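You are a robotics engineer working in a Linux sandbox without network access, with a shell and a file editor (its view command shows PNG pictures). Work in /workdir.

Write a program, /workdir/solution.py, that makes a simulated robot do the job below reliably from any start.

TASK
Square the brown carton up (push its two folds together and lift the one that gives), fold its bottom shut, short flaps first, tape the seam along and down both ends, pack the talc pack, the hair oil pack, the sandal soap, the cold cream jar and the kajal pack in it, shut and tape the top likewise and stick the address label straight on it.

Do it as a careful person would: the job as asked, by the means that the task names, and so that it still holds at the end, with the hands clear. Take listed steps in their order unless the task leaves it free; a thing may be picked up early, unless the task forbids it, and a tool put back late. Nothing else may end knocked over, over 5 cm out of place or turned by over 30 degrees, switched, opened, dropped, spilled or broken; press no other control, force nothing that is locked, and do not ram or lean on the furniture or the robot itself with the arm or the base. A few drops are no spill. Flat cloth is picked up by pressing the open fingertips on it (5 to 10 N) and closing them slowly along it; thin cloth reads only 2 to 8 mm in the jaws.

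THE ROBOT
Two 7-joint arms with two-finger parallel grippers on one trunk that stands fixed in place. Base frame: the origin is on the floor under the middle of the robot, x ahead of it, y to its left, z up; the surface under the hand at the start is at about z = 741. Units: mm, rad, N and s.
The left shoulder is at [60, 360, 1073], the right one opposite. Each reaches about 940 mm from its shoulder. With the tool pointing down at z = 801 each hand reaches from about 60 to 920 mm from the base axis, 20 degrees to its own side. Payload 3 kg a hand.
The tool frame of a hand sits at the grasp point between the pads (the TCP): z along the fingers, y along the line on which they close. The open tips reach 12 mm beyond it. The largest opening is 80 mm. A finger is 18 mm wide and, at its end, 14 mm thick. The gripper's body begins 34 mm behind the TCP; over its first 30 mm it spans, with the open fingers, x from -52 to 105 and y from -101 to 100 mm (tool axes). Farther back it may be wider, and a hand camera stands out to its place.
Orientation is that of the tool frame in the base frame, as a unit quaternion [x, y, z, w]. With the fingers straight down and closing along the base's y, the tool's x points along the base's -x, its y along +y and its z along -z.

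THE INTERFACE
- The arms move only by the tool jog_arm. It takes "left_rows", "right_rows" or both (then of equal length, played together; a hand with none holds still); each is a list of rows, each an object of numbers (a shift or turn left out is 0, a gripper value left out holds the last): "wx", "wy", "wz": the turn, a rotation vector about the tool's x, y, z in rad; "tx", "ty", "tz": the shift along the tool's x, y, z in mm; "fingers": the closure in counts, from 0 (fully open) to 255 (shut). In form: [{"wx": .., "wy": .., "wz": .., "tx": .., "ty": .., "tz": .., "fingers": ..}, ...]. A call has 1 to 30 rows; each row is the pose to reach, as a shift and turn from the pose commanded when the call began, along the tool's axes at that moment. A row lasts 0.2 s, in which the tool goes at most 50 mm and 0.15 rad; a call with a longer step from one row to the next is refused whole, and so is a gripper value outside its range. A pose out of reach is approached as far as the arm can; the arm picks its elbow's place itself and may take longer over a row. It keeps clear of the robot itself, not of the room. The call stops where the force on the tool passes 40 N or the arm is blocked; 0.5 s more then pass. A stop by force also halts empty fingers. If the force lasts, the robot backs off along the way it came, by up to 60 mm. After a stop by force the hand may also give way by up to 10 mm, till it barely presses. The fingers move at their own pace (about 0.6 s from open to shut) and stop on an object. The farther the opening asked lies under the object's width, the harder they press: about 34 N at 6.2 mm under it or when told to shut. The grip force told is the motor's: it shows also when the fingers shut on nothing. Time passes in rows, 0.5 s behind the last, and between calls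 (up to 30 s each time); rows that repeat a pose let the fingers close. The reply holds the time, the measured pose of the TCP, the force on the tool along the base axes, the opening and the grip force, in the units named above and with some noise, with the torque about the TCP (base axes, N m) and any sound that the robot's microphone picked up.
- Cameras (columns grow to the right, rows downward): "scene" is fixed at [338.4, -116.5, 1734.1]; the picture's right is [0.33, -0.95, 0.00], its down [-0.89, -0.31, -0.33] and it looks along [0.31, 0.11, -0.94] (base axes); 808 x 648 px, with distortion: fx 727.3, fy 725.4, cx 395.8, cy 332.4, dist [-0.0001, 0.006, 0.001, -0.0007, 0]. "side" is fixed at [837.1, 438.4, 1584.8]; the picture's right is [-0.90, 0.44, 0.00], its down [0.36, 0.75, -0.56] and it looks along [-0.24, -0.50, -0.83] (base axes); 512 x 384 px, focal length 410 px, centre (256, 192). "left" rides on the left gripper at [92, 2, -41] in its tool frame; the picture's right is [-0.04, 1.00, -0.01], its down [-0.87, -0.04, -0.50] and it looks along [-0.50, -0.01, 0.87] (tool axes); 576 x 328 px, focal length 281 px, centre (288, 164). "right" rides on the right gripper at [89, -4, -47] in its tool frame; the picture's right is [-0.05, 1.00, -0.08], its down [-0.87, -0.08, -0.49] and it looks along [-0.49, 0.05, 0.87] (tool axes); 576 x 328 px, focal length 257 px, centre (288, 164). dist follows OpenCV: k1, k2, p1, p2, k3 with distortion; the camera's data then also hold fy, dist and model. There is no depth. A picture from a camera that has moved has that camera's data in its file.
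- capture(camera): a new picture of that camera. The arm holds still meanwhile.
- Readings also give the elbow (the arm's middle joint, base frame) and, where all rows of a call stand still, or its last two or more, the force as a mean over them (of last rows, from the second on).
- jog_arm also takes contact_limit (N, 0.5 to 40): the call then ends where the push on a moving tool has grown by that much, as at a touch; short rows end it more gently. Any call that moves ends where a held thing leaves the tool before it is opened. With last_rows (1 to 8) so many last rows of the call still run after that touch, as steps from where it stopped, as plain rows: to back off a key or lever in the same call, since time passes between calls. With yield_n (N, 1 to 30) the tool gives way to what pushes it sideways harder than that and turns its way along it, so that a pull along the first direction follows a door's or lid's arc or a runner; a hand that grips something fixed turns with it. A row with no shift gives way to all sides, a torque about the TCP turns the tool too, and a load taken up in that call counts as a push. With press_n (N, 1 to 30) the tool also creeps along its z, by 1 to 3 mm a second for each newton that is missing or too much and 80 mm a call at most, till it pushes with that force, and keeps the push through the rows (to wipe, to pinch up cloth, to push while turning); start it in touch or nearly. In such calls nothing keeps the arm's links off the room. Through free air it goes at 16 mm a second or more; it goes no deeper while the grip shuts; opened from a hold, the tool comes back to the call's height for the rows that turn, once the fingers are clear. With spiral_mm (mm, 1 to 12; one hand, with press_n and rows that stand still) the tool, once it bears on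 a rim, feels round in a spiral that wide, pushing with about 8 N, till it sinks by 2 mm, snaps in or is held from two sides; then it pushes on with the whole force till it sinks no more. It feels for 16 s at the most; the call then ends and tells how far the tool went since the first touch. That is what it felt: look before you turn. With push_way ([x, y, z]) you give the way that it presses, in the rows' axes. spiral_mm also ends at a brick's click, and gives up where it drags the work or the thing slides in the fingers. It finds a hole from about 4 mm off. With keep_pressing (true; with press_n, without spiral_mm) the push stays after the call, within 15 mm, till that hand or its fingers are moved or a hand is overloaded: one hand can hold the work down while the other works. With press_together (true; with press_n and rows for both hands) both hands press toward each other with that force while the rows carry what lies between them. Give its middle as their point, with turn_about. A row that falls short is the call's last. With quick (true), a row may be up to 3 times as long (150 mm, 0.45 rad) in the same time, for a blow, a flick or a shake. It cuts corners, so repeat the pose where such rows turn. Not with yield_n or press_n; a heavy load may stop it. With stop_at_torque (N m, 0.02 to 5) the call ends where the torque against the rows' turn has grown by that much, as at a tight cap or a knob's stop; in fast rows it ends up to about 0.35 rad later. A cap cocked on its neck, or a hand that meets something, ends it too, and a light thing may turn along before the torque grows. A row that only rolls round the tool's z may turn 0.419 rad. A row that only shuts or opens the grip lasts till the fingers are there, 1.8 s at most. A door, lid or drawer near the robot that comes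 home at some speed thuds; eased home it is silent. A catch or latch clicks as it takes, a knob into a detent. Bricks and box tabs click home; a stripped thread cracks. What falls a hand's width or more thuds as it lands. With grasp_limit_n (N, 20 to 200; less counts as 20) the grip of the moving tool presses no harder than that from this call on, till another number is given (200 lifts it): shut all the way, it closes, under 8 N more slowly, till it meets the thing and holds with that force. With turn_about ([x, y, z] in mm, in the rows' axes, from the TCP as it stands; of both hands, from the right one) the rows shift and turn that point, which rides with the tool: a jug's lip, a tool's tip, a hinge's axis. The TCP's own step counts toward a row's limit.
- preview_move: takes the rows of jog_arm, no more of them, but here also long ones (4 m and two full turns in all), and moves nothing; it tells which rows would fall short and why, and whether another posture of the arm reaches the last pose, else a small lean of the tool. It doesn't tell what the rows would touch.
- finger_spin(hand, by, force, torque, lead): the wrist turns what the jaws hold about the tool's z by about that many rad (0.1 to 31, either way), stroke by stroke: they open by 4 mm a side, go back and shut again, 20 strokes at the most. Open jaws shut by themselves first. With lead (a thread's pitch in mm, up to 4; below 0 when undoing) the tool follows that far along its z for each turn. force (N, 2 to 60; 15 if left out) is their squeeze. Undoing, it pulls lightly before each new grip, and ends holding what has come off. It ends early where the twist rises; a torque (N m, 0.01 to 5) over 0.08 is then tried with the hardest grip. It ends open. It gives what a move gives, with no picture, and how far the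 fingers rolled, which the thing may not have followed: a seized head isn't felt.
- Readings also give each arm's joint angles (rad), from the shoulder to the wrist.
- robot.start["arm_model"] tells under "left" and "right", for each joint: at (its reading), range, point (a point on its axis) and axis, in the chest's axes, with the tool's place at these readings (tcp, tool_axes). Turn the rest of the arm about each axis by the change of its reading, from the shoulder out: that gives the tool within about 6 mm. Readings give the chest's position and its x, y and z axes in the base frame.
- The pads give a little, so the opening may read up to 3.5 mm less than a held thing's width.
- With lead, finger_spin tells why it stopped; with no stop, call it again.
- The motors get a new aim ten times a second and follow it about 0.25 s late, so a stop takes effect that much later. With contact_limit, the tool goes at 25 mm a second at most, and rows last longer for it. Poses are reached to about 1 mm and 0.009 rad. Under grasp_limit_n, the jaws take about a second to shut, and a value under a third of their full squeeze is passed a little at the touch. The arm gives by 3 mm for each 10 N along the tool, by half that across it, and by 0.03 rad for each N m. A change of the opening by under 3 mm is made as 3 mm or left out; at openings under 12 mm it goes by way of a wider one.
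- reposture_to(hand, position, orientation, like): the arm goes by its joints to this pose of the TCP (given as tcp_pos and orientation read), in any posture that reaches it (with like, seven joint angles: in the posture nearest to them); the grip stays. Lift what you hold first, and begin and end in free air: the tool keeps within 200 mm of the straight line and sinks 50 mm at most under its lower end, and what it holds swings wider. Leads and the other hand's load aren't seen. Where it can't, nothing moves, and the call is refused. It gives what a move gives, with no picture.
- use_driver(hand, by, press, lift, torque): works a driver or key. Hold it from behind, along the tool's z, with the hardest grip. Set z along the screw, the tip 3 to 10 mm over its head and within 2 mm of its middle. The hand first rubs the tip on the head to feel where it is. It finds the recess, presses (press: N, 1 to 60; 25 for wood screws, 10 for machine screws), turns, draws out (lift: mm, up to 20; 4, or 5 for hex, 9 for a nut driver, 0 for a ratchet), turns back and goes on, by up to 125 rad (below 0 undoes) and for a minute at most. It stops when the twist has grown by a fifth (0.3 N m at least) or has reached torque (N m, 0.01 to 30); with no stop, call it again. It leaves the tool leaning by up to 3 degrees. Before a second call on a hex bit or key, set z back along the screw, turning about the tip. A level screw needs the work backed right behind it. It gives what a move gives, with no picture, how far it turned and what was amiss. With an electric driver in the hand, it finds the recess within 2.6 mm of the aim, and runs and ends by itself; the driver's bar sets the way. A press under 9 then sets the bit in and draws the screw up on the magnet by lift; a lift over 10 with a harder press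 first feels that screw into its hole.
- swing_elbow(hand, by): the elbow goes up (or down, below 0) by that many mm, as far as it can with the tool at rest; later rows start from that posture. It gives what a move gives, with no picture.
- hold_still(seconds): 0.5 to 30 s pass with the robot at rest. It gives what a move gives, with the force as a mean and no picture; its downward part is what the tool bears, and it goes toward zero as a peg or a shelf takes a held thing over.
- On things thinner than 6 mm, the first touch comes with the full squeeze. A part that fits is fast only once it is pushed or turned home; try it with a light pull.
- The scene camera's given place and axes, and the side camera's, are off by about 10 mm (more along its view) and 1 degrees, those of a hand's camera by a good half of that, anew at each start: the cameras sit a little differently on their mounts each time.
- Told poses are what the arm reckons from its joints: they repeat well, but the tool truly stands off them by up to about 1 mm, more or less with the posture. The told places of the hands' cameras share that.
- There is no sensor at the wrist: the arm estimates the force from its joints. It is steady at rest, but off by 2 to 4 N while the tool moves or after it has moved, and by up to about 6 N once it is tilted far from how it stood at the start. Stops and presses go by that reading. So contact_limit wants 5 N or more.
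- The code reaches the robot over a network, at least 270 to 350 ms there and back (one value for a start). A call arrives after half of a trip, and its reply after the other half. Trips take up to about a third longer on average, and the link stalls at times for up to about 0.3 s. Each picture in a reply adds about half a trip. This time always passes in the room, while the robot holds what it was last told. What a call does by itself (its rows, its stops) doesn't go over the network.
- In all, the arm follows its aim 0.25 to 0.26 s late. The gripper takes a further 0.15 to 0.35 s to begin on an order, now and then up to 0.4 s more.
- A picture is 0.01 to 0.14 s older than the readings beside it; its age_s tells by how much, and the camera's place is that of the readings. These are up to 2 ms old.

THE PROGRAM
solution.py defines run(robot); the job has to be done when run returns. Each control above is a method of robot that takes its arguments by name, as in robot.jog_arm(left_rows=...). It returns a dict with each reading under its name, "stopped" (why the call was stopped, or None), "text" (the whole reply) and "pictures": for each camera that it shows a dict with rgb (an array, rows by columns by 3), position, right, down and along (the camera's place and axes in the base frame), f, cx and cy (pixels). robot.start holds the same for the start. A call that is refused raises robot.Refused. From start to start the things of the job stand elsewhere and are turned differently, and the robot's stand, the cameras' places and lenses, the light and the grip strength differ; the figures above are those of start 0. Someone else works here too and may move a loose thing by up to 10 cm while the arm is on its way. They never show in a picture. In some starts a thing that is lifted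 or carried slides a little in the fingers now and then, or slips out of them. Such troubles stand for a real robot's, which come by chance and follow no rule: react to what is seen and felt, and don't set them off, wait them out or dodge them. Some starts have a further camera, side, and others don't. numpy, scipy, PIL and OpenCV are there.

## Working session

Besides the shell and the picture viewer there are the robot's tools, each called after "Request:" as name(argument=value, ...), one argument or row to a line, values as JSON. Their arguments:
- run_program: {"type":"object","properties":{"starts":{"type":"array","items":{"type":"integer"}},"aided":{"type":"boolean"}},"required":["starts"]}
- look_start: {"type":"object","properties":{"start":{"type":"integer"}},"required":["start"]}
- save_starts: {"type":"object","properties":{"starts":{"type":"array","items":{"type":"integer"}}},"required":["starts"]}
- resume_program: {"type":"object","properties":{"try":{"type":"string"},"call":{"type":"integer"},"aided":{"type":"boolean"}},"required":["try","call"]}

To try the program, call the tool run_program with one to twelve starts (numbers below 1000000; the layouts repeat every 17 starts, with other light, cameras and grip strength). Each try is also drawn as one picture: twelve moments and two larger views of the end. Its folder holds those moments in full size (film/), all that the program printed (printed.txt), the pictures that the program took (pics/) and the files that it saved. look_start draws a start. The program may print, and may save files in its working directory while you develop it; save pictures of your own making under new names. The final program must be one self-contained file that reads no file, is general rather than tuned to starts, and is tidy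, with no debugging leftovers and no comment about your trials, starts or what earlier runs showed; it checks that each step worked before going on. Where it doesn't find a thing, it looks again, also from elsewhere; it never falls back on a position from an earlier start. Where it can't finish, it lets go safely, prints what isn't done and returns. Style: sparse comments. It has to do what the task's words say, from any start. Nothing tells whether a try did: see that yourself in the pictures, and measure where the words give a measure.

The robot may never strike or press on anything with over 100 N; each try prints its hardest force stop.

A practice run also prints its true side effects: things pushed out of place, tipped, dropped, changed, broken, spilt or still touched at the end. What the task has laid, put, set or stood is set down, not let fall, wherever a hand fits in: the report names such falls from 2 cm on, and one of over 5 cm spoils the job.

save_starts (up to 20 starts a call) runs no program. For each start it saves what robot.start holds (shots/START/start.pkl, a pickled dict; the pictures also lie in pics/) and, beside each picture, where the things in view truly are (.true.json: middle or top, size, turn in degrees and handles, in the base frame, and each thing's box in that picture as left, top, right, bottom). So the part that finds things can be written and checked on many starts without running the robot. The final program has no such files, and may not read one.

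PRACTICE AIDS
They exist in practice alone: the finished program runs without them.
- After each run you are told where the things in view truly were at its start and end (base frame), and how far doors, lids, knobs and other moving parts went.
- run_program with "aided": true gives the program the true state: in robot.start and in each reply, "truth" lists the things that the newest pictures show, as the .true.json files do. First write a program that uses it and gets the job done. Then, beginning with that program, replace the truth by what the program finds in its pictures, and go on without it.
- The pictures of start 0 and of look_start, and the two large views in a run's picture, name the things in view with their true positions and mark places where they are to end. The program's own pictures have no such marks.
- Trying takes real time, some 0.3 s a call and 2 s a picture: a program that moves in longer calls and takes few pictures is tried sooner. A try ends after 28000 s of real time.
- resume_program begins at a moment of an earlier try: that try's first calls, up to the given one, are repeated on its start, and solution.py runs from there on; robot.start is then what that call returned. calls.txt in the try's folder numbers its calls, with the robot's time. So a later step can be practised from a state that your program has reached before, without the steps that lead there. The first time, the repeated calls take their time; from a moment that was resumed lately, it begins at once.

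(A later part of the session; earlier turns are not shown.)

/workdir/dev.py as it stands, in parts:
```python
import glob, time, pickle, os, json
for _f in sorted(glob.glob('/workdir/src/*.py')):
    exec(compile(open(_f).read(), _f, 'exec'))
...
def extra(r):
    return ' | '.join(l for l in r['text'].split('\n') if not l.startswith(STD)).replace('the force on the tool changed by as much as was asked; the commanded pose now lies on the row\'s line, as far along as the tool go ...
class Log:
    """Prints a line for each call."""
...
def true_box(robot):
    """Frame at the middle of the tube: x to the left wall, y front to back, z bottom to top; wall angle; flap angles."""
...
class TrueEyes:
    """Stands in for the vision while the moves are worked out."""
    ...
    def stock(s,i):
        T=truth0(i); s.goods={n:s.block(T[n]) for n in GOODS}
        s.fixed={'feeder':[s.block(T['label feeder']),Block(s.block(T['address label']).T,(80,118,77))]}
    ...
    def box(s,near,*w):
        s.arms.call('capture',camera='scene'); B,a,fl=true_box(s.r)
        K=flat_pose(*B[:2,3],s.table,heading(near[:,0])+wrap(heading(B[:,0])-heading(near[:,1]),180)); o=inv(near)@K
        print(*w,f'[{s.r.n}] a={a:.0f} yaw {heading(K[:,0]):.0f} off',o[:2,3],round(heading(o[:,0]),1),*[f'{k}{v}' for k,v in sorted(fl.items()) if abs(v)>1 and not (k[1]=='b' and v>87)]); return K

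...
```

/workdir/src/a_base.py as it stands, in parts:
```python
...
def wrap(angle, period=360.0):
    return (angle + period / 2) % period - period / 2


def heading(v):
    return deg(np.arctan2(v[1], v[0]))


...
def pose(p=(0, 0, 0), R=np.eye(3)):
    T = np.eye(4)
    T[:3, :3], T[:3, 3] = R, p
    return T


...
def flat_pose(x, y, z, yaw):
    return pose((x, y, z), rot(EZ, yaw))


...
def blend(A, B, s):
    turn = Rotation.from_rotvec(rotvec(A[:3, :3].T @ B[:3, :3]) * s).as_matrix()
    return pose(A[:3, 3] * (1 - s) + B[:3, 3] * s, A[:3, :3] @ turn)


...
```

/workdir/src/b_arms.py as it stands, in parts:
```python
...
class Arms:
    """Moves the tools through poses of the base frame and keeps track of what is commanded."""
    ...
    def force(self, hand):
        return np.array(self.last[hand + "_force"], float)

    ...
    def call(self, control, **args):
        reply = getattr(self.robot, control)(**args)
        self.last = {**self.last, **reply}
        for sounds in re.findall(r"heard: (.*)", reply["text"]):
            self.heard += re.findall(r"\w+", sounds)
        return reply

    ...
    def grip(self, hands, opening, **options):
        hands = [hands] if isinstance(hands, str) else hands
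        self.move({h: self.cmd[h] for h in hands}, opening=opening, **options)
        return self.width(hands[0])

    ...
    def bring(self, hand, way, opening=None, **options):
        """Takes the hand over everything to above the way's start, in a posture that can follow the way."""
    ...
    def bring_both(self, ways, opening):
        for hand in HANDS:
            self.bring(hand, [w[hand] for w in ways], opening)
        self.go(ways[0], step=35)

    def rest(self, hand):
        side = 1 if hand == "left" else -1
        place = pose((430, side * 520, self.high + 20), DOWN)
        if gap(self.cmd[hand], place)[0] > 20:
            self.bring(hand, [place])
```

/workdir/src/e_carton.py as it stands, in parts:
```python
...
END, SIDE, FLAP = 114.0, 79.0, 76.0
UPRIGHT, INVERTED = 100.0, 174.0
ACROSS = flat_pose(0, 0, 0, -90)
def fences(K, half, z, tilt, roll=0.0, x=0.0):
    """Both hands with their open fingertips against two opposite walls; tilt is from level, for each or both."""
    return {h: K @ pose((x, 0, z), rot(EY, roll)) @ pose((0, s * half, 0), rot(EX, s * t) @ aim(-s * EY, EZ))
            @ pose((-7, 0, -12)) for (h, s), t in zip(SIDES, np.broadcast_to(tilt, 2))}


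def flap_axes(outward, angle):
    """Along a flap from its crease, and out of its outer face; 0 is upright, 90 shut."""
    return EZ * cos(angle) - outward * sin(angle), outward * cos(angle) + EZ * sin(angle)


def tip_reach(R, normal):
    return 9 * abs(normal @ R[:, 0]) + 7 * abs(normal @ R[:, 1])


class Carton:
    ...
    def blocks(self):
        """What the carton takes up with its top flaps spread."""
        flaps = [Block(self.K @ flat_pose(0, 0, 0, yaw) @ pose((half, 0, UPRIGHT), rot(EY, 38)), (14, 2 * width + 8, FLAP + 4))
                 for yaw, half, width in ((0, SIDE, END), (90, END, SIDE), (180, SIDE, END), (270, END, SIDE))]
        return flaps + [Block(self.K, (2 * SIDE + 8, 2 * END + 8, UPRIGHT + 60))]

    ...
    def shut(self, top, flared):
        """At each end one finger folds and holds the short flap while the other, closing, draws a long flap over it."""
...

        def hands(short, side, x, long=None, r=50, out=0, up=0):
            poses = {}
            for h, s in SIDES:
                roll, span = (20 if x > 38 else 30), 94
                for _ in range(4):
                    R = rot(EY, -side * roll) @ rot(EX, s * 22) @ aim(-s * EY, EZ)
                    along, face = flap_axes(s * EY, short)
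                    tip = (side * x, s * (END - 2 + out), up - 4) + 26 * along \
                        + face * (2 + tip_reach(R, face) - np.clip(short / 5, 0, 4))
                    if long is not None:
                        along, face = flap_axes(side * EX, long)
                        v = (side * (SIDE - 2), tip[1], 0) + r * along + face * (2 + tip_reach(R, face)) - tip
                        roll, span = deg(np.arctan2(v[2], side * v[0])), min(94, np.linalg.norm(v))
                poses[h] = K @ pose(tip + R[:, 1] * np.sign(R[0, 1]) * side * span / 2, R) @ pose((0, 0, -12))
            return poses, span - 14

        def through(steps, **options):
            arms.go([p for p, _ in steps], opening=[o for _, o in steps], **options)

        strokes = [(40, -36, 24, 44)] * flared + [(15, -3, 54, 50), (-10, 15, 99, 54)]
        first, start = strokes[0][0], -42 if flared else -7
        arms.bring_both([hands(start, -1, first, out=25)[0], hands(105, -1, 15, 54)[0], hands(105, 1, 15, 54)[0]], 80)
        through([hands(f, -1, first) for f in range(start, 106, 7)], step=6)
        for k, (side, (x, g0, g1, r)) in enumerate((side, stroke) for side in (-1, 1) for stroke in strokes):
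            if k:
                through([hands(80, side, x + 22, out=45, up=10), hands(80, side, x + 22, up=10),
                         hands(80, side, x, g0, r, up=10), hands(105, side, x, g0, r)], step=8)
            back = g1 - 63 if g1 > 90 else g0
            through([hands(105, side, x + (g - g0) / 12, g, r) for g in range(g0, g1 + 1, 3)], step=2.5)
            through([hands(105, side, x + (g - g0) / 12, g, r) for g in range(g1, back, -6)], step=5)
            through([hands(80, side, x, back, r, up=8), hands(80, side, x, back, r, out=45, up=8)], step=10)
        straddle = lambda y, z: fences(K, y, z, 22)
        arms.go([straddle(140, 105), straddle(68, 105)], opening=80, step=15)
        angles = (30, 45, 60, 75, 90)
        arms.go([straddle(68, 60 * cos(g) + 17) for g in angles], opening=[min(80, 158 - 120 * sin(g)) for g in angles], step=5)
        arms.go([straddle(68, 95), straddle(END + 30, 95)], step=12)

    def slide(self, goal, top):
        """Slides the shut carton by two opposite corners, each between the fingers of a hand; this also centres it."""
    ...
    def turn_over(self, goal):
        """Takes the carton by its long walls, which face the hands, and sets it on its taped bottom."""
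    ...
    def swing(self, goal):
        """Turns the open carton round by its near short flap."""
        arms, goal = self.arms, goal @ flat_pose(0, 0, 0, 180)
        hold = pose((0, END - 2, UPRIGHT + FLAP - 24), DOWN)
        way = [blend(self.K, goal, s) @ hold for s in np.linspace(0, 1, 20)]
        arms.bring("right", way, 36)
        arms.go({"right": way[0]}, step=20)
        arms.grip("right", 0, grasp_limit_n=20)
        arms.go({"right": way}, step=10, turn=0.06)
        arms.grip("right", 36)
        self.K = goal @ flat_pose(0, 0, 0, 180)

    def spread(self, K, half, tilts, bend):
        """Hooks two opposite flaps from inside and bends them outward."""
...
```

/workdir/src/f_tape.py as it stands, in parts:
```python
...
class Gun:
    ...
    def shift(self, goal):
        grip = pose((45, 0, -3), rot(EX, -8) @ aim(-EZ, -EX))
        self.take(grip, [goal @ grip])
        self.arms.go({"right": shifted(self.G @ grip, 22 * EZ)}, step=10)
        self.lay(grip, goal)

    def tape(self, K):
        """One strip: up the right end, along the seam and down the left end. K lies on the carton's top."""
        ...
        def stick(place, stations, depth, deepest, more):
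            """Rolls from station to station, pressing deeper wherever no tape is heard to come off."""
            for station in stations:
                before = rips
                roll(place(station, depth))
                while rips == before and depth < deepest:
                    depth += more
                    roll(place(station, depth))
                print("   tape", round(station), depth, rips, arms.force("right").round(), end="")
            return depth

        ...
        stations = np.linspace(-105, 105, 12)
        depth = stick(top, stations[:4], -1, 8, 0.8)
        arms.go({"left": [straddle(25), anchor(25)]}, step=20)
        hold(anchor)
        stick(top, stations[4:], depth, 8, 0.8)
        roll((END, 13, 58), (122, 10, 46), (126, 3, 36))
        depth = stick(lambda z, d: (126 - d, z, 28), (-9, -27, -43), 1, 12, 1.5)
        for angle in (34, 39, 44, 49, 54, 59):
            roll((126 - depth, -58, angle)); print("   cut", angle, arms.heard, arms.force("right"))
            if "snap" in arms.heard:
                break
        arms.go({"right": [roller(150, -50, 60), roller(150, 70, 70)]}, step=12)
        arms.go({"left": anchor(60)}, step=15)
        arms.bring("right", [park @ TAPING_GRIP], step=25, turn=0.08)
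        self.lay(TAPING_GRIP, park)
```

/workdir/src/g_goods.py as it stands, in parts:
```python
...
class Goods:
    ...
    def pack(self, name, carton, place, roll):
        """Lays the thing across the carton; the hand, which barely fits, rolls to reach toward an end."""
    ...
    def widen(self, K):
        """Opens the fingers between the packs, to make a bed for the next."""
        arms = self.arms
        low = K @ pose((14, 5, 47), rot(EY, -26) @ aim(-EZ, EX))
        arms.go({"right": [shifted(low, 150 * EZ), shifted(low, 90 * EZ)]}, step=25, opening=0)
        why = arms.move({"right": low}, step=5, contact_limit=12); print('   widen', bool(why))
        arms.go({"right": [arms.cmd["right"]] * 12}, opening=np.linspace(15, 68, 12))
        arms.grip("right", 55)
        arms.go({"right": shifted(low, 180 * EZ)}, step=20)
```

```bash
cd /workdir && cat > solution.py <<'EOF'
import sys; sys.path.insert(0,'/workdir')
from dev import *
def run(robot):
    robot = Log(robot, 2); A = Arms(robot); E=TrueEyes(A); E.table=733; C=Carton(A,E)
    W=flat_pose(665,-290,E.table,8); top=INVERTED
    K=E.box(W); goal=flat_pose(650,-280,733,82)
    def hands(K, out, up=0):
        yaw = 0.45 * heading(K[:, 0]) - 11 - heading(K[:, 0])
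        corner = pose((SIDE - 25 * cos(yaw), END + 25 * sin(yaw), top - 22 + up), rot(EZ, yaw)) @ pose((0, out, 0))
        return {h: K @ flat_pose(0, 0, 0, 90 - 90 * s) @ corner @ pose(R=rot(EX, 42 - 6 * s) @ aim(-EY, EZ))
                @ pose((-7, 0, -12)) for h, s in SIDES}
    def rep(w,K):
        A.call('capture',camera='right'); B,a,fl=true_box(robot); o=inv(K)@B
        print(w,f'a={a:.1f}',o[:2,3],round(wrap(heading(o[:,0])-90,180),1),A.force('left'),A.force('right'))
    A.bring_both([hands(K, 50, 30), hands(K, 0), hands(goal, 0), hands(goal, 40, 40)], 50)
    A.go(hands(K, 25), step=10)
    A.go(hands(K, 2), step=3); rep('pinch',K)
    for s0,s1 in ((0,.25),(.25,.5),(.5,.75),(.75,1),(1,1.08),(1.08,1.04),(1.04,1.0),(1.0,.95)):
        A.go([hands(blend(K, goal, s), 2) for s in np.linspace(s0, s1, 7)], step=8); rep(f's{s1}',blend(K,goal,s1))
    G=blend(K,goal,s1)
    A.go([hands(G, 10), hands(G, 40, 40)], step=6); rep('off',G)
EOF
```

```text
(no output)
```

Request:
resume_program(
  try="047_start13",
  call=89,
  aided=true,
)

```text
start 13: the program ran to its end; ended at 284 s after 28 calls; force stops 0; side effects: none; picture: runs/064_start13/film.png
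truly, at the start (base frame, mm): brown carton middle [754.0, -189.0, 735.0], turned -78.0 degrees; talc pack middle [846.0, -1.0, 747.0], turned -8.0 degrees; brown carton inside top [713.0, -198.0, 811.0], turned -78.0 degrees; hair oil pack middle [584.0, 14.0, 750.0], turned 125.0 degrees; sandal soap middle [597.0, 115.0, 746.0], turned 62.0 degrees; cold cream jar middle [683.0, 210.0, 751.0], turned -65.0 degrees; kajal pack middle [746.0, -17.0, 742.0], turned -84.0 degrees; address label middle [827.0, 122.0, 808.0], turned -84.0 degrees; brown carton front bottom flap middle [670.0, -207.0, 735.0], turned to 0.0 degrees (shut 90.0, open 0.0); brown carton left bottom flap middle [666.0, -172.0, 741.0], turned to 0.0 degrees (shut 90.0, open 0.0); brown carton back bottom flap middle [701.0, -353.0, 744.0], turned to 0.0 degrees (shut 90.0, open 0.0); brown carton right bottom flap middle [712.0, -387.0, 737.0], turned to -0.0 degrees (shut 90.0, open 0.0); label feeder middle [853.0, 125.0, 770.0], turned -84.0 degrees; brown carton left wall middle [747.0, -155.0, 741.0], turned to 2.0 degrees (shut 90.0, open 0.0); brown carton back wall middle [785.0, -336.0, 744.0], turned to 178.0 degrees (shut 90.0, open 0.0); brown carton left top flap middle [828.0, -138.0, 741.0], turned to 0.0 degrees (shut 90.0, open 0.0)
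truly, at the end (base frame, mm): brown carton middle [635.0, -356.0, 857.0], turned -11.0 degrees; talc pack middle [846.0, -1.0, 747.0], turned -8.0 degrees; brown carton inside top [649.0, -280.0, 899.0], turned -11.0 degrees; hair oil pack middle [584.0, 14.0, 750.0], turned 125.0 degrees; sandal soap middle [597.0, 115.0, 746.0], turned 62.0 degrees; cold cream jar middle [683.0, 210.0, 751.0], turned -65.0 degrees; kajal pack middle [746.0, -17.0, 742.0], turned -84.0 degrees; address label middle [827.0, 122.0, 808.0], turned -84.0 degrees; brown carton right bottom flap middle [723.0, -294.0, 903.0], turned to 87.2 degrees (shut 90.0, open 0.0); brown carton left bottom flap middle [578.0, -267.0, 903.0], turned to 87.2 degrees (shut 90.0, open 0.0); brown carton left wall middle [540.0, -260.0, 857.0], turned to 89.3 degrees (shut 90.0, open 0.0); brown carton right wall middle [760.0, -301.0, 857.0], turned to 89.3 degrees (shut 90.0, open 0.0); brown carton front bottom flap middle [640.0, -328.0, 931.0], turned to 46.7 degrees (shut 90.0, open 0.0); brown carton back bottom flap middle [660.0, -232.0, 931.0], turned to 46.8 degrees (shut 90.0, open 0.0); brown carton back wall middle [665.0, -205.0, 857.0], turned to 90.7 degrees (shut 90.0, open 0.0); brown carton left top flap middle [540.0, -260.0, 774.0], turned to -0.0 degrees (shut 90.0, open 0.0)
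truly, parts that move: brown carton front bottom flap turns from 90 (shut) to 0 (open) degrees: 0 at the start, 0 to 90.7 on the way, 46.7 at the end; brown carton left bottom flap turns from 90 (shut) to 0 (open) degrees: 0 at the start, 0 to 103.5 on the way, 87.2 at the end; brown carton back bottom flap turns from 90 (shut) to 0 (open) degrees: 0 at the start, -0.1 to 90.7 on the way, 46.8 at the end; brown carton right bottom flap turns from 90 (shut) to 0 (open) degrees: -0 at the start, -0 to 104.7 on the way, 87.2 at the end; brown carton left wall turns from 90 (shut) to 0 (open) degrees: 2 at the start, 2 to 131.9 on the way, 89.3 at the end; brown carton back wall turns from 90 (shut) to 0 (open) degrees: 178 at the start, 48.1 to 178 on the way, 90.7 at the end; brown carton left top flap turns from 90 (shut) to 0 (open) degrees: 0 at the start, 0 to 0 on the way, -0 at the end; brown carton front top flap turns from 90 (shut) to 0 (open) degrees: 0 at the start, -4.3 to 2.3 on the way, 1 at the end
[1] a=89 yaw 7 off [0.2 1.1] -0.7 bb48 fb47
pinch a=89.0 [0. 0.] 0.0 [-0.9  0.   1.8] [ 0.9 -2.1  3.5]
s0.25 a=89.0 [ 0.  -0.9] -0.8 [-0.4 -0.1  1.2] [ 0.3 -2.1  3.8]
s0.5 a=89.0 [-0.3 -1. ] -0.5 [-1.6  0.   1.8] [-0.5 -2.8  2.5]
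s0.75 a=89.1 [-0.1 -0.8] -0.8 [-0.2  0.   0.8] [-0.4 -3.7  3.8]
s1 a=89.1 [0.2 2.4] -0.5 [0.1 1.2 1.2] [ 1.1 -3.5  1.8]
s1.08 a=89.1 [0.3 1.4] -0.9 [0.6 0.  1.5] [ 0.6 -3.5  1.9]
s1.04 a=89.2 [0.4 0.5] 1.0 [-2.8 -0.4  1.5] [ 0.8 -3.1  2.7]
s1.0 a=89.2 [-0.2  0.8] 1.3 [-1.7 -0.2  1.5] [ 1.  -2.   3.2]
s0.95 a=89.3 [-0.2  0.6] 1.1 [-0.7 -1.9  1.9] [ 0.1 -1.9  2.9]
off a=89.3 [-0.2  0.6] 1.1 [-1.4  0.2  0.9] [ 1.1 -3.2  3. ]
```

```bash
cd /workdir && python3 - <<'EOF'
s=open('src/e_carton.py').read()
s=s.replace("""@ pose((0, out, 0))
            return {h: K @ flat_pose(0, 0, 0, 90 - 90 * s)""","""@ pose((0, out + 2.5, 0))
            return {h: K @ flat_pose(0, 0, 0, 90 - 90 * s)""")
s=s.replace("""        strokes = [(40, -36, 24, 44)] * flared + [(15, -3, 54, 50), (-10, 15, 99, 54)]
""","""        strokes = [(15, -3, 54, 50), (-10, 15, 99, 54)]
""").replace("roll, span = (20 if x > 38 else 30), 94","roll, span = 30, 94")
s+='''
    def unspread(self, side, goal, bend):
        """Pinches a spread long flap and bends it back upright; the carton follows to goal."""
        arms = self.arms

        def hold(K, angle, out=0):
            return K @ pose((side * (SIDE - 2 + out), 0, UPRIGHT - 2), rot(EY, -side * angle)) @ pose((0, 0, 50), aim(-EZ, -EY))

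        way = [hold(goal, angle) for angle in np.linspace(0, bend, 8)]
        arms.bring("right", [hold(self.K, 0, 36)] + way, 80)
        arms.go({"right": hold(self.K, 0, 36)}, step=20)
        arms.grip("right", 24, grasp_limit_n=200)
        arms.go({"right": hold(self.K, 0)}, step=8, opening=0)
        arms.go({"right": way}, step=8, turn=0.06)
        arms.go({"right": way[::-1]}, step=8, turn=0.1)
        arms.grip("right", 40)
        self.K = goal
'''
open('src/e_carton.py','w').write(s)
s=open('src/g_goods.py').read()
s=s.replace("low = K @ pose((14, 5, 47), rot(EY, -26)","low = K @ pose((8, 5, 47), rot(EY, -22)")
open('src/g_goods.py','w').write(s)
EOF
cat > solution.py <<'EOF'
import sys; sys.path.insert(0,'/workdir')
from dev import *
def run(robot):
    robot = Log(robot, 2); A = Arms(robot); E=TrueEyes(A); E.table=733; E.stock(13); C=Carton(A,E); G=Gun(A,E); P=Goods(A,E)
    W=flat_pose(665,-280,E.table,8); robot.frame=W
    try:
        C.K=E.box(W,'packed'); robot.trace=(2,60)
        for side in (1,-1):
            C.unspread(side,W,42); C.K=E.box(C.K,'unspread')
        C.shut(UPRIGHT,True); C.K=E.box(C.K,'shut')
    except Failed as e: print('FAILED',robot.n,e,extra(A.last))
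EOF
```

```text
(no output)
```

Request:
resume_program(
  try="063_start13",
  call=375,
  aided=true,
)

```text
start 13: the program ran to its end; ended at 924 s after 26 calls; force stops 1, the hardest at 42 N; side effects: parcel left top is still touched; picture: runs/065_start13/film.png
truly, at the start (base frame, mm): brown carton middle [754.0, -189.0, 735.0], turned -78.0 degrees; talc pack middle [846.0, -1.0, 747.0], turned -8.0 degrees; brown carton inside top [713.0, -198.0, 811.0], turned -78.0 degrees; hair oil pack middle [584.0, 14.0, 750.0], turned 125.0 degrees; sandal soap middle [597.0, 115.0, 746.0], turned 62.0 degrees; cold cream jar middle [683.0, 210.0, 751.0], turned -65.0 degrees; kajal pack middle [746.0, -17.0, 742.0], turned -84.0 degrees; address label middle [827.0, 122.0, 808.0], turned -84.0 degrees; brown carton front bottom flap middle [670.0, -207.0, 735.0], turned to 0.0 degrees (shut 90.0, open 0.0); brown carton left bottom flap middle [666.0, -172.0, 741.0], turned to 0.0 degrees (shut 90.0, open 0.0); brown carton back bottom flap middle [701.0, -353.0, 744.0], turned to 0.0 degrees (shut 90.0, open 0.0); brown carton right bottom flap middle [712.0, -387.0, 737.0], turned to -0.0 degrees (shut 90.0, open 0.0); label feeder middle [853.0, 125.0, 770.0], turned -84.0 degrees; brown carton left wall middle [747.0, -155.0, 741.0], turned to 2.0 degrees (shut 90.0, open 0.0); brown carton back wall middle [785.0, -336.0, 744.0], turned to 178.0 degrees (shut 90.0, open 0.0); brown carton left top flap middle [828.0, -138.0, 741.0], turned to 0.0 degrees (shut 90.0, open 0.0)
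truly, at the end (base frame, mm): brown carton middle [746.0, -235.0, 783.0], turned -83.0 degrees; talc pack middle [686.0, -315.0, 754.0], turned 5.0 degrees; brown carton inside top [670.0, -244.0, 741.0], turned -83.0 degrees; hair oil pack middle [666.0, -177.0, 757.0], turned -170.0 degrees; sandal soap middle [678.0, -242.0, 749.0], turned 7.0 degrees; cold cream jar middle [690.0, -238.0, 780.0], turned -93.0 degrees; kajal pack middle [687.0, -304.0, 778.0], turned 9.0 degrees; address label middle [827.0, 122.0, 808.0], turned -84.0 degrees; brown carton left top flap middle [659.0, -145.0, 864.0], turned to 13.6 degrees (shut 90.0, open 0.0); brown carton right top flap middle [688.0, -383.0, 856.0], turned to -41.7 degrees (shut 90.0, open 0.0); brown carton left wall middle [657.0, -136.0, 783.0], turned to 87.4 degrees (shut 90.0, open 0.0); brown carton back top flap middle [595.0, -259.0, 869.0], turned to 0.4 degrees (shut 90.0, open 0.0); brown carton right wall middle [683.0, -358.0, 783.0], turned to 87.4 degrees (shut 90.0, open 0.0); brown carton back wall middle [595.0, -259.0, 783.0], turned to 92.6 degrees (shut 90.0, open 0.0); brown carton left bottom flap middle [663.0, -174.0, 738.0], turned to 89.7 degrees (shut 90.0, open 0.0); brown carton front top flap middle [750.0, -234.0, 869.0], turned to -4.8 degrees (shut 90.0, open 0.0)
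truly, parts that move: brown carton front bottom flap turns from 90 (shut) to 0 (open) degrees: 0 at the start, 0 to 90.1 on the way, 90 at the end; brown carton left bottom flap turns from 90 (shut) to 0 (open) degrees: 0 at the start, 0 to 89.8 on the way, 89.7 at the end; brown carton back bottom flap turns from 90 (shut) to 0 (open) degrees: 0 at the start, 0 to 90.1 on the way, 90 at the end; brown carton right bottom flap turns from 90 (shut) to 0 (open) degrees: -0 at the start, -0 to 89.8 on the way, 89.7 at the end; brown carton left wall turns from 90 (shut) to 0 (open) degrees: 2 at the start, 2 to 87.4 on the way, 87.4 at the end; brown carton back wall turns from 90 (shut) to 0 (open) degrees: 178 at the start, 92.6 to 178 on the way, 92.6 at the end; brown carton left top flap turns from 90 (shut) to 0 (open) degrees: 0 at the start, -37.4 to 13.9 on the way, 13.6 at the end; brown carton front top flap turns from 90 (shut) to 0 (open) degrees: -37.9 at the start, -37.9 to 42.4 on the way, -4.8 at the end
F -3 -0 0 | a=87 10 -2 50 yaw85 xz-0 zz90 ft-38 lt-37 rt-36 
[6] L -121 825 338 F 1 -0 -1 | R 122 -11 148 F -3 0 0 | a=87 10 -2 50 yaw85 xz-0 zz90 ft-38 lt-37 rt-36 
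[7] L -122 825 338 F 0 -0 -2 | R 88 -8 156 F -3 0 15 | a=87 10 -2 50 yaw85 xz-0 zz90 bt-38 lt-37 rt-36 
[8] L -122 825 338 F 0 -0 0 | R 43 -0 141 F -5 1 13 | a=87 5 -0 50 yaw89 xz-0 zz90 bt-38 ft42 lt-37 rt-36 
[9] L -121 825 338 F 0 -1 -0 | R 80 -1 155 F 3 -3 13 | a=87 5 -0 50 yaw89 xz-0 zz90 bt-38 ft2 lt-37 rt-36 
[10] L -121 825 338 F -0 0 -0 | R 80 -1 156 F -1 -0 1 | a=87 4 -1 50 yaw89 xz-0 zz90 bt-38 lt-37 rt-36 
unspread [11] a=87 yaw 7 off [ 4.  -0.5] -0.8 bt-38 lt-37 rt-36
[12] L -121 825 338 F -0 1 -1 | R 57 0 318 F -0 -1 -1 | a=87 4 -1 50 yaw89 xz-0 zz90 bt-38 lt-37 rt-36 
[13] L -121 825 338 F -0 -1 -1 | R -130 1 318 F -0 0 2 | a=87 4 -0 50 yaw89 xz-0 zz90 bt-38 lt-37 rt-36 
[14] L -121 825 338 F -0 1 -1 | R -109 2 148 F -2 0 1 | a=87 4 -0 50 yaw89 xz-0 zz90 bt-38 lt-37 rt-36 
[15] L -121 825 338 F -0 1 -1 | R -109 1 148 F -2 0 1 | a=87 4 -0 50 yaw89 xz-0 zz90 bt-38 lt-37 rt-36 
[16] L -121 825 338 F 1 1 -1 | R -73 1 152 F -5 -0 13 | a=87 3 1 50 yaw89 xz0 zz90 lt-37 rt-36 
[17] L -121 825 338 F -0 0 -1 | R -41 0 139 F 2 -1 11 | a=87 1 1 50 yaw90 xz0 zz90 bt41 ft-22 lt-37 rt-36 
[18] L -121 825 338 F 0 0 -1 | R -76 0 152 F -1 -0 10 | a=87 0 1 50 yaw90 xz0 zz90 ft-5 lt-37 rt-36 
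[19] L -121 825 338 F 0 0 -1 | R -76 0 152 F -1 -0 1 | a=87 0 1 50 yaw90 xz0 zz90 ft-5 lt-37 rt-36 
unspread [20] a=87 yaw 8 off [0.1 1. ] 0.0 ft-5 lt-37 rt-36
[21] L -68 192 318 F -2 1 3 | R -76 0 152 F -0 0 1 | a=87 0 1 50 yaw90 xz0 zz90 ft-5 lt-37 rt-36 
[22] L -68 192 319 F -2 -0 3 | R -97 1 319 F -1 -1 1 | a=87 0 1 50 yaw90 xz0 zz90 ft-5 lt-37 rt-36 
[23] L -68 192 318 F -2 -0 3 | R -74 -166 318 F -1 -3 6 | a=87 0 1 50 yaw90 xz-0 zz90 ft-5 lt-37 rt-36 
[24] L -68 192 318 F -2 -1 3 | R -74 -166 318 F -1 -3 5 | a=87 0 1 50 yaw90 xz-0 zz90 ft-5 lt-37 rt-36 
[25] L -52 176 134 F -2 2 3 | R -53 -174 134 F -3 -5 8 | a=87 3 26 50 yaw90 xz-0 zz90 lt-35 rt-80 
[26] L -45 150 144 F -2 1 3 | R -52 -148 154 F -1 -2 5 | a=87 10 33 50 yaw89 xz-0 zz90 ft-5 lt14 rt-42 STOP
FAILED 26 a move was stopped: stopped in row 11 (right hand): the force on the tool passed its limit at 42 N (the readings are from after the stop); the commanded pose is now the measured one stopped in row 11 (right hand): the force on the tool passed its limit at 42 N (the readings are from after the stop); the commanded pose is now the measured one
```

```bash
cd /workdir && python3 - <<'EOF'
s=open('src/e_carton.py').read()
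s=s.replace("up - 4) + 26 * along","up - 4) + np.interp(short, (-40, -5), (50, 26)) * along")
s=s.replace("hands(start, -1, first, out=25)[0]","hands(start, -1, first, out=35)[0]")
s=s.replace("@ pose((0, 0, 50), aim(-EZ, -EY))","@ pose((0, 0, 59 - out / 4), aim(-EZ, -EY))")
s=s.replace("UPRIGHT + FLAP - 24), DOWN)","UPRIGHT + FLAP - 22), DOWN)")
open('src/e_carton.py','w').write(s)
EOF
cat > solution.py <<'EOF'
import sys; sys.path.insert(0,'/workdir')
from dev import *
def run(robot):
    robot = Log(robot, 2); A = Arms(robot); E=TrueEyes(A); E.table=733; E.stock(13); C=Carton(A,E); G=Gun(A,E); P=Goods(A,E)
    W=flat_pose(665,-280,E.table,8); robot.frame=W; T82=flat_pose(650,-280,E.table,82)
    def box(w): C.K=E.box(C.K,w)
    try:
        C.K=W; box('shut'); G.G=flat_pose(W[0,3]+50,W[1,3]-420,E.table+29,5)
        C.slide(T82,INVERTED); box('slid')
        G.shift(flat_pose(650,-690,762,5)); G.tape(C.K@pose((0,0,INVERTED))); box('taped')
        C.turn_over(flat_pose(650,-280,E.table,92)); box('over')
        C.spread(C.K@ACROSS,SIDE,(64,72),76); box('long'); A.rest('left'); C.swing(W); box('swung')
        C.spread(C.K,END,(72,78),76); box('short'); E.fixed['carton']=C.blocks()
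        for name,*at in ((TALC,(8,-36,58),-20),(OIL,(8,33,62),18),(SOAP,(8,5,47),0),(JAR,(10,6,66),2),(KAJAL,(8,-53,74),-22)):
            P.pack(name,C,*at); box('after')
            if name==OIL: P.widen(C.K); box('after')
        for side,bend in ((1,47),(-1,42)):
            C.unspread(side,W,bend); box('unspread')
        robot.trace=(robot.n+5,robot.n+60)
        C.shut(UPRIGHT,True); box('shut')
    except Failed as e: print('FAILED',robot.n,e,extra(A.last))
EOF
sed -i 's/print("   tape", round(station), depth, rips, arms.force("right").round(), end="")/print(f" {station:.0f}:{depth:.1f}:{rips}", end="")/; s/; print("   cut", angle, arms.heard, arms.force("right"))/; print(" cut", angle, end="")/' src/f_tape.py
```

```text
(no output)
```

Request:
resume_program(
  try="047_start13",
  call=89,
  aided=true,
)

```text
start 13: the program ran to its end; ended at 940 s after 309 calls; force stops 1, the hardest at 49 N; side effects: parcel left top is still touched; parcel back top is still touched; parcel right top is still touched; picture: runs/066_start13/film.png
truly, at the start (base frame, mm): brown carton middle [754.0, -189.0, 735.0], turned -78.0 degrees; talc pack middle [846.0, -1.0, 747.0], turned -8.0 degrees; brown carton inside top [713.0, -198.0, 811.0], turned -78.0 degrees; hair oil pack middle [584.0, 14.0, 750.0], turned 125.0 degrees; sandal soap middle [597.0, 115.0, 746.0], turned 62.0 degrees; cold cream jar middle [683.0, 210.0, 751.0], turned -65.0 degrees; kajal pack middle [746.0, -17.0, 742.0], turned -84.0 degrees; address label middle [827.0, 122.0, 808.0], turned -84.0 degrees; brown carton front bottom flap middle [670.0, -207.0, 735.0], turned to 0.0 degrees (shut 90.0, open 0.0); brown carton left bottom flap middle [666.0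, -172.0, 741.0], turned to 0.0 degrees (shut 90.0, open 0.0); brown carton back bottom flap middle [701.0, -353.0, 744.0], turned to 0.0 degrees (shut 90.0, open 0.0); brown carton right bottom flap middle [712.0, -387.0, 737.0], turned to -0.0 degrees (shut 90.0, open 0.0); label feeder middle [853.0, 125.0, 770.0], turned -84.0 degrees; brown carton left wall middle [747.0, -155.0, 741.0], turned to 2.0 degrees (shut 90.0, open 0.0); brown carton back wall middle [785.0, -336.0, 744.0], turned to 178.0 degrees (shut 90.0, open 0.0); brown carton left top flap middle [828.0, -138.0, 741.0], turned to 0.0 degrees (shut 90.0, open 0.0)
truly, at the end (base frame, mm): brown carton middle [769.0, -274.0, 783.0], turned -82.0 degrees; talc pack middle [713.0, -350.0, 754.0], turned 4.0 degrees; hair oil pack middle [690.0, -213.0, 757.0], turned -176.0 degrees; sandal soap middle [701.0, -275.0, 749.0], turned 4.0 degrees; cold cream jar middle [703.0, -273.0, 780.0], turned -95.0 degrees; kajal pack middle [712.0, -340.0, 778.0], turned 5.0 degrees; address label middle [827.0, 122.0, 808.0], turned -84.0 degrees; brown carton right top flap middle [705.0, -355.0, 829.0], turned to 86.3 degrees (shut 90.0, open 0.0); brown carton left top flap middle [680.0, -209.0, 823.0], turned to 96.6 degrees (shut 90.0, open 0.0); brown carton left wall middle [676.0, -171.0, 783.0], turned to 92.4 degrees (shut 90.0, open 0.0); brown carton back top flap middle [630.0, -288.0, 866.0], turned to 21.5 degrees (shut 90.0, open 0.0); brown carton right wall middle [708.0, -393.0, 783.0], turned to 92.4 degrees (shut 90.0, open 0.0); brown carton back wall middle [616.0, -290.0, 783.0], turned to 87.6 degrees (shut 90.0, open 0.0); brown carton left bottom flap middle [680.0, -209.0,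 738.0], turned to 89.7 degrees (shut 90.0, open 0.0); brown carton right bottom flap middle [705.0, -355.0, 738.0], turned to 89.7 degrees (shut 90.0, open 0.0); brown carton front top flap middle [772.0, -274.0, 869.0], turned to -4.3 degrees (shut 90.0, open 0.0)
truly, parts that move: brown carton front bottom flap turns from 90 (shut) to 0 (open) degrees: 0 at the start, 0 to 90.3 on the way, 90 at the end; brown carton left bottom flap turns from 90 (shut) to 0 (open) degrees: 0 at the start, 0 to 90 on the way, 89.7 at the end; brown carton back bottom flap turns from 90 (shut) to 0 (open) degrees: 0 at the start, 0 to 90.3 on the way, 90 at the end; brown carton right bottom flap turns from 90 (shut) to 0 (open) degrees: -0 at the start, -0 to 90 on the way, 89.7 at the end; brown carton left wall turns from 90 (shut) to 0 (open) degrees: 2 at the start, 2 to 92.4 on the way, 92.4 at the end; brown carton back wall turns from 90 (shut) to 0 (open) degrees: 178 at the start, 87.6 to 178 on the way, 87.6 at the end; brown carton left top flap turns from 90 (shut) to 0 (open) degrees: 0 at the start, -34.1 to 102.7 on the way, 96.6 at the end; brown carton right wall turns from 90 (shut) to 0 (open) degrees: 89 at the start, 89 to 92.4 on the way, 92.4 at the end
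84.  14.] 125 181
hair oil pack [190] a=89 yaw 6 off [-0.  -0.1] -0.0 bt-36 ft-35 lt-34 rt-34
   placed hair oil pack False 0.0 [-1.4 -1.3  1.8] [-0.5  0.8  0.6  2.1 -0.5 -0.  -2.8]
after [196] a=89 yaw 6 off [0. 0.] -0.0 bt-36 ft-35 lt-34 rt-34
   widen False
after [202] a=89 yaw 6 off [-0.   0.2] -0.0 bt-36 ft-35 lt-34 rt-34
   good sandal soap right [597. 115.] 62 206
sandal soap [214] a=89 yaw 6 off [0. 0.] 0.0 bt-36 ft-35 lt-34 rt-34
   placed sandal soap False 0.0 [-0.7  0.3  0.1] [-0.2  0.7  0.2  2.  -1.1  0.1 -2.2]
after [220] a=89 yaw 6 off [0. 0.] -0.0 bt-36 ft-35 lt-34 rt-34
   good cold cream jar right [683. 210.] -65 225
cold cream jar [234] a=89 yaw 6 off [0. 0.] -0.0 bt-36 ft-35 lt-34 rt-34
   placed cold cream jar False 0.0 [-1.6  1.   0.6] [-0.7  0.8  0.7  2.  -1.4  0.4 -2.1]
after [240] a=89 yaw 6 off [0. 0.] -0.0 bt-36 ft-35 lt-34 rt-34
   good kajal pack left [780. 240.] -25 247
   good kajal pack right [681. 180.] 25 262
kajal pack [271] a=89 yaw 6 off [0. 0.] 0.0 bt-36 ft-35 lt-34 rt-34
   placed kajal pack False 0.0 [-0.9  0.9 -0.3] [-0.5  0.7  0.6  2.  -1.6  0.6 -2. ]
after [277] a=89 yaw 6 off [-0.  0.] -0.0 bt-36 ft-35 lt-34 rt-34
unspread [287] a=89 yaw 8 off [ 0.7 -1.2] 0.1 bt-36 lt-34 rt-34
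unspread [296] a=89 yaw 8 off [-1.1  0. ] 0.1 ft-4 lt-34 rt-34
[301] L -55 200 150 F -1 0 4 | R -54 -201 151 F 0 -2 4 | a=89 -1 -0 50 yaw90 xz-0 zz90 ft-4 lt-34 rt-34 
[302] L -52 102 134 F -6 14 14 | R -54 -103 135 F -3 -13 14 | a=89 -1 -0 50 yaw90 xz0 zz90 ft-4 lt80 rt76 
[303] L -52 98 128 F -1 6 12 | R -53 -99 128 F -1 -8 13 | a=89 -0 -0 50 yaw90 xz0 zz90 lt103 rt102 
[304] L -27 96 128 F -4 6 22 | R -27 -97 128 F 0 -6 23 | a=89 -4 -0 50 yaw90 xz-0 zz90 bt50 ft-4 lt91 rt90 
[305] L -50 95 132 F -2 1 11 | R -50 -97 131 F 1 -6 13 | a=89 4 -1 50 yaw90 xz-0 zz90 bt12 lt99 rt99 
[306] L -53 144 135 F -2 -1 2 | R -53 -144 135 F -2 -3 6 | a=89 6 -0 50 yaw91 xz-0 zz90 bt6 lt58 rt73 
[307] L -27 96 132 F -3 2 12 | R -26 -97 137 F -10 -7 32 | a=90 13 -6 50 yaw89 xz0 zz90 bt9 ft-4 lt99 rt74 
[308] L -18 94 129 F -3 0 5 | R -13 -96 136 F -2 -1 4 | a=92 27 -6 50 yaw90 xz0 zz90 bt22 ft-4 lt97 rt86 STOP
FAILED 308 a move was stopped: stopped in row 13 (right hand): the force on the tool passed its limit at 49 N (the readings are from after the stop); the commanded pose is now the measured one stopped in row 13 (right hand): the force on the tool passed its limit at 49 N (the readings are from after the stop); the commanded pose is now the measured one
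```

```bash
cd /workdir && python3 - <<'EOF'
s=open('src/e_carton.py').read()
a=s.index("        def hands(short, side, x, long=None")
b=s.index("        straddle = lambda y, z: fences(K, y, z, 22)")
s=s[:a]+'''        def hands(short, side, x, long=None, r=50, out=0, up=0):
            poses = {}
            for h, s in SIDES:
                roll, span = 18, 94
                for _ in range(4):
                    R = rot(EY, -side * roll) @ rot(EX, s * 22) @ aim(-s * EY, EZ)
                    along, face = flap_axes(s * EY, short)
                    tip = (side * x, s * (END - 2 + out), up - 4 + max(roll - 35, 0) / 10) \\
                        + np.interp(short, (-40, -5), (50, 26)) * along + face * (2 + tip_reach(R, face) - np.clip(short / 5, 0, 4))
                    if long is not None:
                        along, face = flap_axes(side * EX, long)
                        v = (side * (SIDE - 2), tip[1], 0) + r * along + face * (2 + tip_reach(R, face)) - tip
                        roll, span = deg(np.arctan2(v[2], side * v[0])), min(94, np.linalg.norm(v))
                poses[h] = K @ pose(tip + R[:, 1] * np.sign(R[0, 1]) * side * span / 2, R) @ pose((0, 0, -12))
            return poses, span - 14

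        def through(steps, **options):
            arms.go([p for p, _ in steps], opening=[o for _, o in steps], **options)

        first, second, start = (6, 3, 69, 50), (-10, 18, 99, 54), -42 if flared else -7
        arms.bring_both([hands(start, -1, 6, out=35)[0], hands(105, -1, 6, 60)[0], hands(105, 1, 6, 60)[0]], 80)
        through([hands(f, -1, 6) for f in range(start, 106, 7)], step=6)
        for k, (side, (x, g0, g1, r)) in enumerate(((-1, first), (1, first), (1, second), (-1, second))):
            if k % 2:
                through([hands(80, side, x + 14, out=45, up=10), hands(80, side, x + 14, up=10)], step=8)
            if k:
                through([hands(80, side, x, up=10), hands(105, side, x)], step=6)
            through([hands(105, side, x, g, r) for g in (*range(g0, g1, 3), *range(g1, g1 - 56, -4))], step=2.5)
            through([hands(80, side, x, g1 - 58, r, out=out, up=10) for out in ((0,) if k == 1 else (0, 45))], step=10)
'''+s[b:]
open('src/e_carton.py','w').write(s)
EOF
cat > solution.py <<'EOF'
import sys; sys.path.insert(0,'/workdir')
from dev import *
def run(robot):
    robot = Log(robot, 2); A = Arms(robot); E=TrueEyes(A); E.table=733; E.stock(13); C=Carton(A,E); G=Gun(A,E); P=Goods(A,E)
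    W=flat_pose(665,-280,E.table,8); robot.frame=W; T82=flat_pose(650,-280,E.table,82)
    def box(w): C.K=E.box(C.K,w)
    try:
        C.K=W; box('unspread'); G.G=flat_pose(650,-690,762,5)
        robot.trace=(robot.n+6,robot.n+60)
        C.shut(UPRIGHT,True); robot.trace=None; box('shut')
        C.slide(T82,UPRIGHT); box('slid')
        G.tape(C.K@pose((0,0,UPRIGHT))); box('taped')
    except Failed as e: print('FAILED',robot.n,e)
EOF
sed -n 383,387p runs/066_start13/calls.txt; head -22 runs/066_start13/printed.txt | cut -c1-330
```

```text
383 897.0 s jog_arm
384 898.5 s jog_arm
385 898.9 s capture
386 903.4 s jog_arm
387 905.2 s jog_arm
shut [1] a=89 yaw 7 off [-1.2 -8.8] -0.7 bb48 fb47
slid [12] a=89 yaw 81 off [0.2 2.5] -1.0 bb47 fb47 lb87
gun not seen ['brown carton', 'talc pack', 'brown carton inside', 'hair oil pack', 'sandal soap', 'cold cream jar', 'kajal pack', 'address label', 'brown carton left bottom flap', 'brown carton left wall', 'brown carton back bottom flap', 'brown carton back wall', 'brown carton left top flap', 'brown carton front bottom flap', '
gun not seen ['brown carton', 'talc pack', 'brown carton inside', 'hair oil pack', 'sandal soap', 'cold cream jar', 'kajal pack', 'address label', 'brown carton left bottom flap', 'brown carton left wall', 'brown carton back bottom flap', 'brown carton back wall', 'brown carton left top flap', 'brown carton front bottom flap', '
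   hold 14.2 [-1.1  0.  21.4]
 -44:5.5:1 -28:5.5:2 -9:5.5:3 -105:0.6:4 -86:0.6:5 -67:0.6:6 -48:0.6:7   hold 13.5 [-5.8  2.6 25.7]
 -29:0.6:8 -10:0.6:9 10:0.6:10 29:0.6:11 48:0.6:12 67:0.6:13 86:0.6:14 105:0.6:15 -9:4.0:16 -27:4.0:17 -43:4.0:18 cut 34 cut 39 cut 44 cut 49taped [84] a=89 yaw 81 off [ 2.7 -0.2] 0.1
over [100] a=89 yaw 92 off [ 0.5 -0.5] -0.2
long [112] a=89 yaw 92 off [-2.5  0.1] 0.2 bt-36 ft-35
swung [123] a=89 yaw 7 off [ 2.  -0.2] -1.3 bt-36 ft-35
short [132] a=89 yaw 6 off [-0.6 -1.9] -0.8 bt-36 ft-35 lt-34 rt-34
   good kajal pack left [746. -17.] -84 139
   good talc pack left [846.  -1.] -8 152
   drawn to [736.  -1.]
   good talc pack left [740.   0.] -6 157
   good talc pack right [740.   0.] -6 163
talc pack [171] a=89 yaw 6 off [-0. -0.] -0.0 bt-36 ft-35 lt-34 rt-34
   placed talc pack False 0.0 [-0.6  1.8 -1. ] [-0.4  0.7  0.5  2.  -1.6  0.5 -2. ]
after [177] a=89 yaw 6 off [0. 0.] 0.0 bt-36 ft-35 lt-34 rt-34
   good hair oil pack right [584.  14.] 125 181
hair oil pack [190] a=89 yaw 6 off [-0.  -0.1] -0.0 bt-36 ft-35 lt-34 rt-34
   placed hair oil pack False 0.0 [-1.4 -1.3  1.8] [-0.5  0.8  0.6  2.1 -0.5 -0.  -2.8]
```

Request:
resume_program(
  try="066_start13",
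  call=385,
  aided=true,
)

```text
start 13: the program ran to its end; ended at 1146 s after 98 calls; force stops 0; side effects: none; picture: runs/067_start13/film.png
truly, at the start (base frame, mm): brown carton middle [754.0, -189.0, 735.0], turned -78.0 degrees; talc pack middle [846.0, -1.0, 747.0], turned -8.0 degrees; brown carton inside top [713.0, -198.0, 811.0], turned -78.0 degrees; hair oil pack middle [584.0, 14.0, 750.0], turned 125.0 degrees; sandal soap middle [597.0, 115.0, 746.0], turned 62.0 degrees; cold cream jar middle [683.0, 210.0, 751.0], turned -65.0 degrees; kajal pack middle [746.0, -17.0, 742.0], turned -84.0 degrees; address label middle [827.0, 122.0, 808.0], turned -84.0 degrees; brown carton front bottom flap middle [670.0, -207.0, 735.0], turned to 0.0 degrees (shut 90.0, open 0.0); brown carton left bottom flap middle [666.0, -172.0, 741.0], turned to 0.0 degrees (shut 90.0, open 0.0); brown carton back bottom flap middle [701.0, -353.0, 744.0], turned to 0.0 degrees (shut 90.0, open 0.0); brown carton right bottom flap middle [712.0, -387.0, 737.0], turned to -0.0 degrees (shut 90.0, open 0.0); label feeder middle [853.0, 125.0, 770.0], turned -84.0 degrees; brown carton left wall middle [747.0, -155.0, 741.0], turned to 2.0 degrees (shut 90.0, open 0.0); brown carton back wall middle [785.0, -336.0, 744.0], turned to 178.0 degrees (shut 90.0, open 0.0); brown carton left top flap middle [828.0, -138.0, 741.0], turned to 0.0 degrees (shut 90.0, open 0.0)
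truly, at the end (base frame, mm): brown carton middle [661.0, -203.0, 783.0], turned -9.0 degrees; talc pack middle [720.0, -281.0, 754.0], turned 81.0 degrees; hair oil pack middle [582.0, -259.0, 757.0], turned -98.0 degrees; sandal soap middle [647.0, -268.0, 749.0], turned 81.0 degrees; cold cream jar middle [646.0, -264.0, 780.0], turned -20.0 degrees; kajal pack middle [710.0, -279.0, 778.0], turned 82.0 degrees; address label middle [827.0, 122.0, 808.0], turned -84.0 degrees; brown carton front top flap middle [655.0, -241.0, 831.0], turned to 90.3 degrees (shut 90.0, open 0.0); red tape gun middle [743.0, -665.0, 762.0], turned 5.0 degrees; brown carton left top flap middle [577.0, -268.0, 827.0], turned to 90.0 degrees (shut 90.0, open 0.0); brown carton right top flap middle [722.0, -291.0, 827.0], turned to 90.0 degrees (shut 90.0, open 0.0); brown carton back top flap middle [645.0, -318.0, 831.0], turned to 90.3 degrees (shut 90.0, open 0.0); brown carton front bottom flap middle [655.0, -241.0, 735.0], turned to 90.0 degrees (shut 90.0, open 0.0); brown carton left wall middle [539.0, -262.0, 783.0], turned to 89.1 degrees (shut 90.0, open 0.0); brown carton right wall middle [760.0, -297.0, 783.0], turned to 89.1 degrees (shut 90.0, open 0.0); brown carton back wall middle [639.0, -356.0, 783.0], turned to 90.9 degrees (shut 90.0, open 0.0)
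truly, parts that move: brown carton front bottom flap turns from 90 (shut) to 0 (open) degrees: 0 at the start, 0 to 90.3 on the way, 90 at the end; brown carton left bottom flap turns from 90 (shut) to 0 (open) degrees: 0 at the start, 0 to 90 on the way, 89.7 at the end; brown carton back bottom flap turns from 90 (shut) to 0 (open) degrees: 0 at the start, 0 to 90.3 on the way, 90 at the end; brown carton right bottom flap turns from 90 (shut) to 0 (open) degrees: -0 at the start, -0 to 90 on the way, 89.7 at the end; brown carton left wall turns from 90 (shut) to 0 (open) degrees: 2 at the start, 2 to 89.2 on the way, 89.1 at the end; brown carton back wall turns from 90 (shut) to 0 (open) degrees: 178 at the start, 90.8 to 178 on the way, 90.9 at the end; brown carton left top flap turns from 90 (shut) to 0 (open) degrees: 0 at the start, -34.5 to 104.3 on the way, 90 at the end; brown carton right wall turns from 90 (shut) to 0 (open) degrees: 89 at the start, 89 to 89.1 on the way, 89.1 at the end
 48 -97 118 F -2 -3 12 | a=89 0 1 50 yaw91 xz-0 zz90 bt20 ft-2 lt102 rt103 
[15] L 19 97 125 F 3 2 14 | R 20 -95 124 F 3 -2 20 | a=89 2 2 50 yaw90 xz0 zz90 bt20 ft56 lt94 rt96 
[16] L 36 97 133 F -0 1 12 | R 36 -96 132 F -1 -3 17 | a=89 -0 2 50 yaw90 xz-0 zz90 bt20 ft24 lt97 rt98 
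[17] L 38 99 137 F -2 0 2 | R 38 -98 136 F -2 -2 5 | a=89 -3 2 50 yaw91 xz0 zz90 bt20 ft22 lt85 rt84 
[18] L 32 98 118 F -2 4 11 | R 32 -97 118 F -2 -3 13 | a=89 -3 2 50 yaw91 xz0 zz90 bt19 ft22 lt104 rt104 
[19] L 4 96 112 F 1 0 10 | R 6 -96 112 F 2 -2 16 | a=89 -4 2 50 yaw91 xz-0 zz90 bt19 ft85 lt102 rt102 
[20] L 10 95 129 F -8 1 12 | R 12 -95 128 F -9 -0 22 | a=89 -4 2 50 yaw91 xz0 zz90 bt19 ft46 lt97 rt98 
[21] L 16 144 135 F -1 1 3 | R 16 -143 135 F -1 0 4 | a=89 -3 2 50 yaw91 xz0 zz90 bt19 ft44 lt87 rt86 
[22] L -49 99 134 F -2 1 3 | R -49 -98 134 F 0 -3 4 | a=89 -3 2 50 yaw91 xz0 zz90 bt19 ft44 lt87 rt86 
[23] L -35 97 118 F -3 2 10 | R -35 -96 118 F -3 -6 12 | a=89 -3 2 50 yaw91 xz0 zz90 bt20 ft44 lt104 rt104 
[24] L -8 95 112 F -3 -0 12 | R -6 -95 111 F -7 -3 17 | a=89 -3 2 50 yaw90 xz0 zz90 bt86 ft44 lt101 rt103 
[25] L -14 95 129 F 4 -3 12 | R -12 -94 128 F 5 -1 17 | a=89 -2 2 50 yaw90 xz0 zz90 bt46 ft44 lt96 rt98 
[26] L -20 145 135 F -2 -1 3 | R -20 -143 135 F -0 -3 4 | a=89 -3 2 50 yaw90 xz0 zz90 bt46 ft44 lt87 rt87 
[27] L -2 82 200 F -2 0 3 | R -2 -81 201 F -2 -2 5 | a=89 -3 2 50 yaw90 xz0 zz90 bt46 ft44 lt87 rt87 
[28] L -2 82 115 F -2 1 7 | R -1 -81 114 F -0 -3 10 | a=89 -3 2 50 yaw90 xz0 zz90 bt88 ft88 lt90 rt90 
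[29] L -3 158 191 F -3 0 2 | R -2 -157 191 F 0 -2 5 | a=89 -3 2 50 yaw90 xz-0 zz90 bt47 ft47 lt88 rt88 
shut [30] a=89 yaw 8 off [-0.9  1.8] 0.0 bt47 ft47 lt88 rt88
slid [41] a=89 yaw 81 off [0.6 0.8] -1.0 bt47 ft47 lt87 rt88
gun not seen ['brown carton', 'talc pack', 'hair oil pack', 'sandal soap', 'cold cream jar', 'kajal pack', 'address label', 'brown carton left top flap', 'brown carton left wall', 'brown carton front top flap', 'brown carton left bottom flap', 'brown carton front bottom flap', 'brown carton back top flap', 'brown carton back bottom flap', 'brown carton right top flap', 'brown carton back wall']
   hold 13.799999999999999 [-2.3 -0.4 21.2]
 -44:4.0:1 -28:4.0:2 -9:4.0:3 -105:0.6:4 -86:0.6:5 -67:0.6:6 -48:0.6:7   hold 15.599999999999998 [-8.4  3.4 26.5]
 -29:0.6:8 -10:0.6:9 10:0.6:10 29:0.6:11 48:0.6:12 67:0.6:13 86:0.6:14 105:0.6:15 -9:4.0:16 -27:4.0:17 -43:4.0:18 cut 34taped [97] a=89 yaw 81 off [-0.2 -0.5] 0.0 bt90 ft90 lt90 rt90
```

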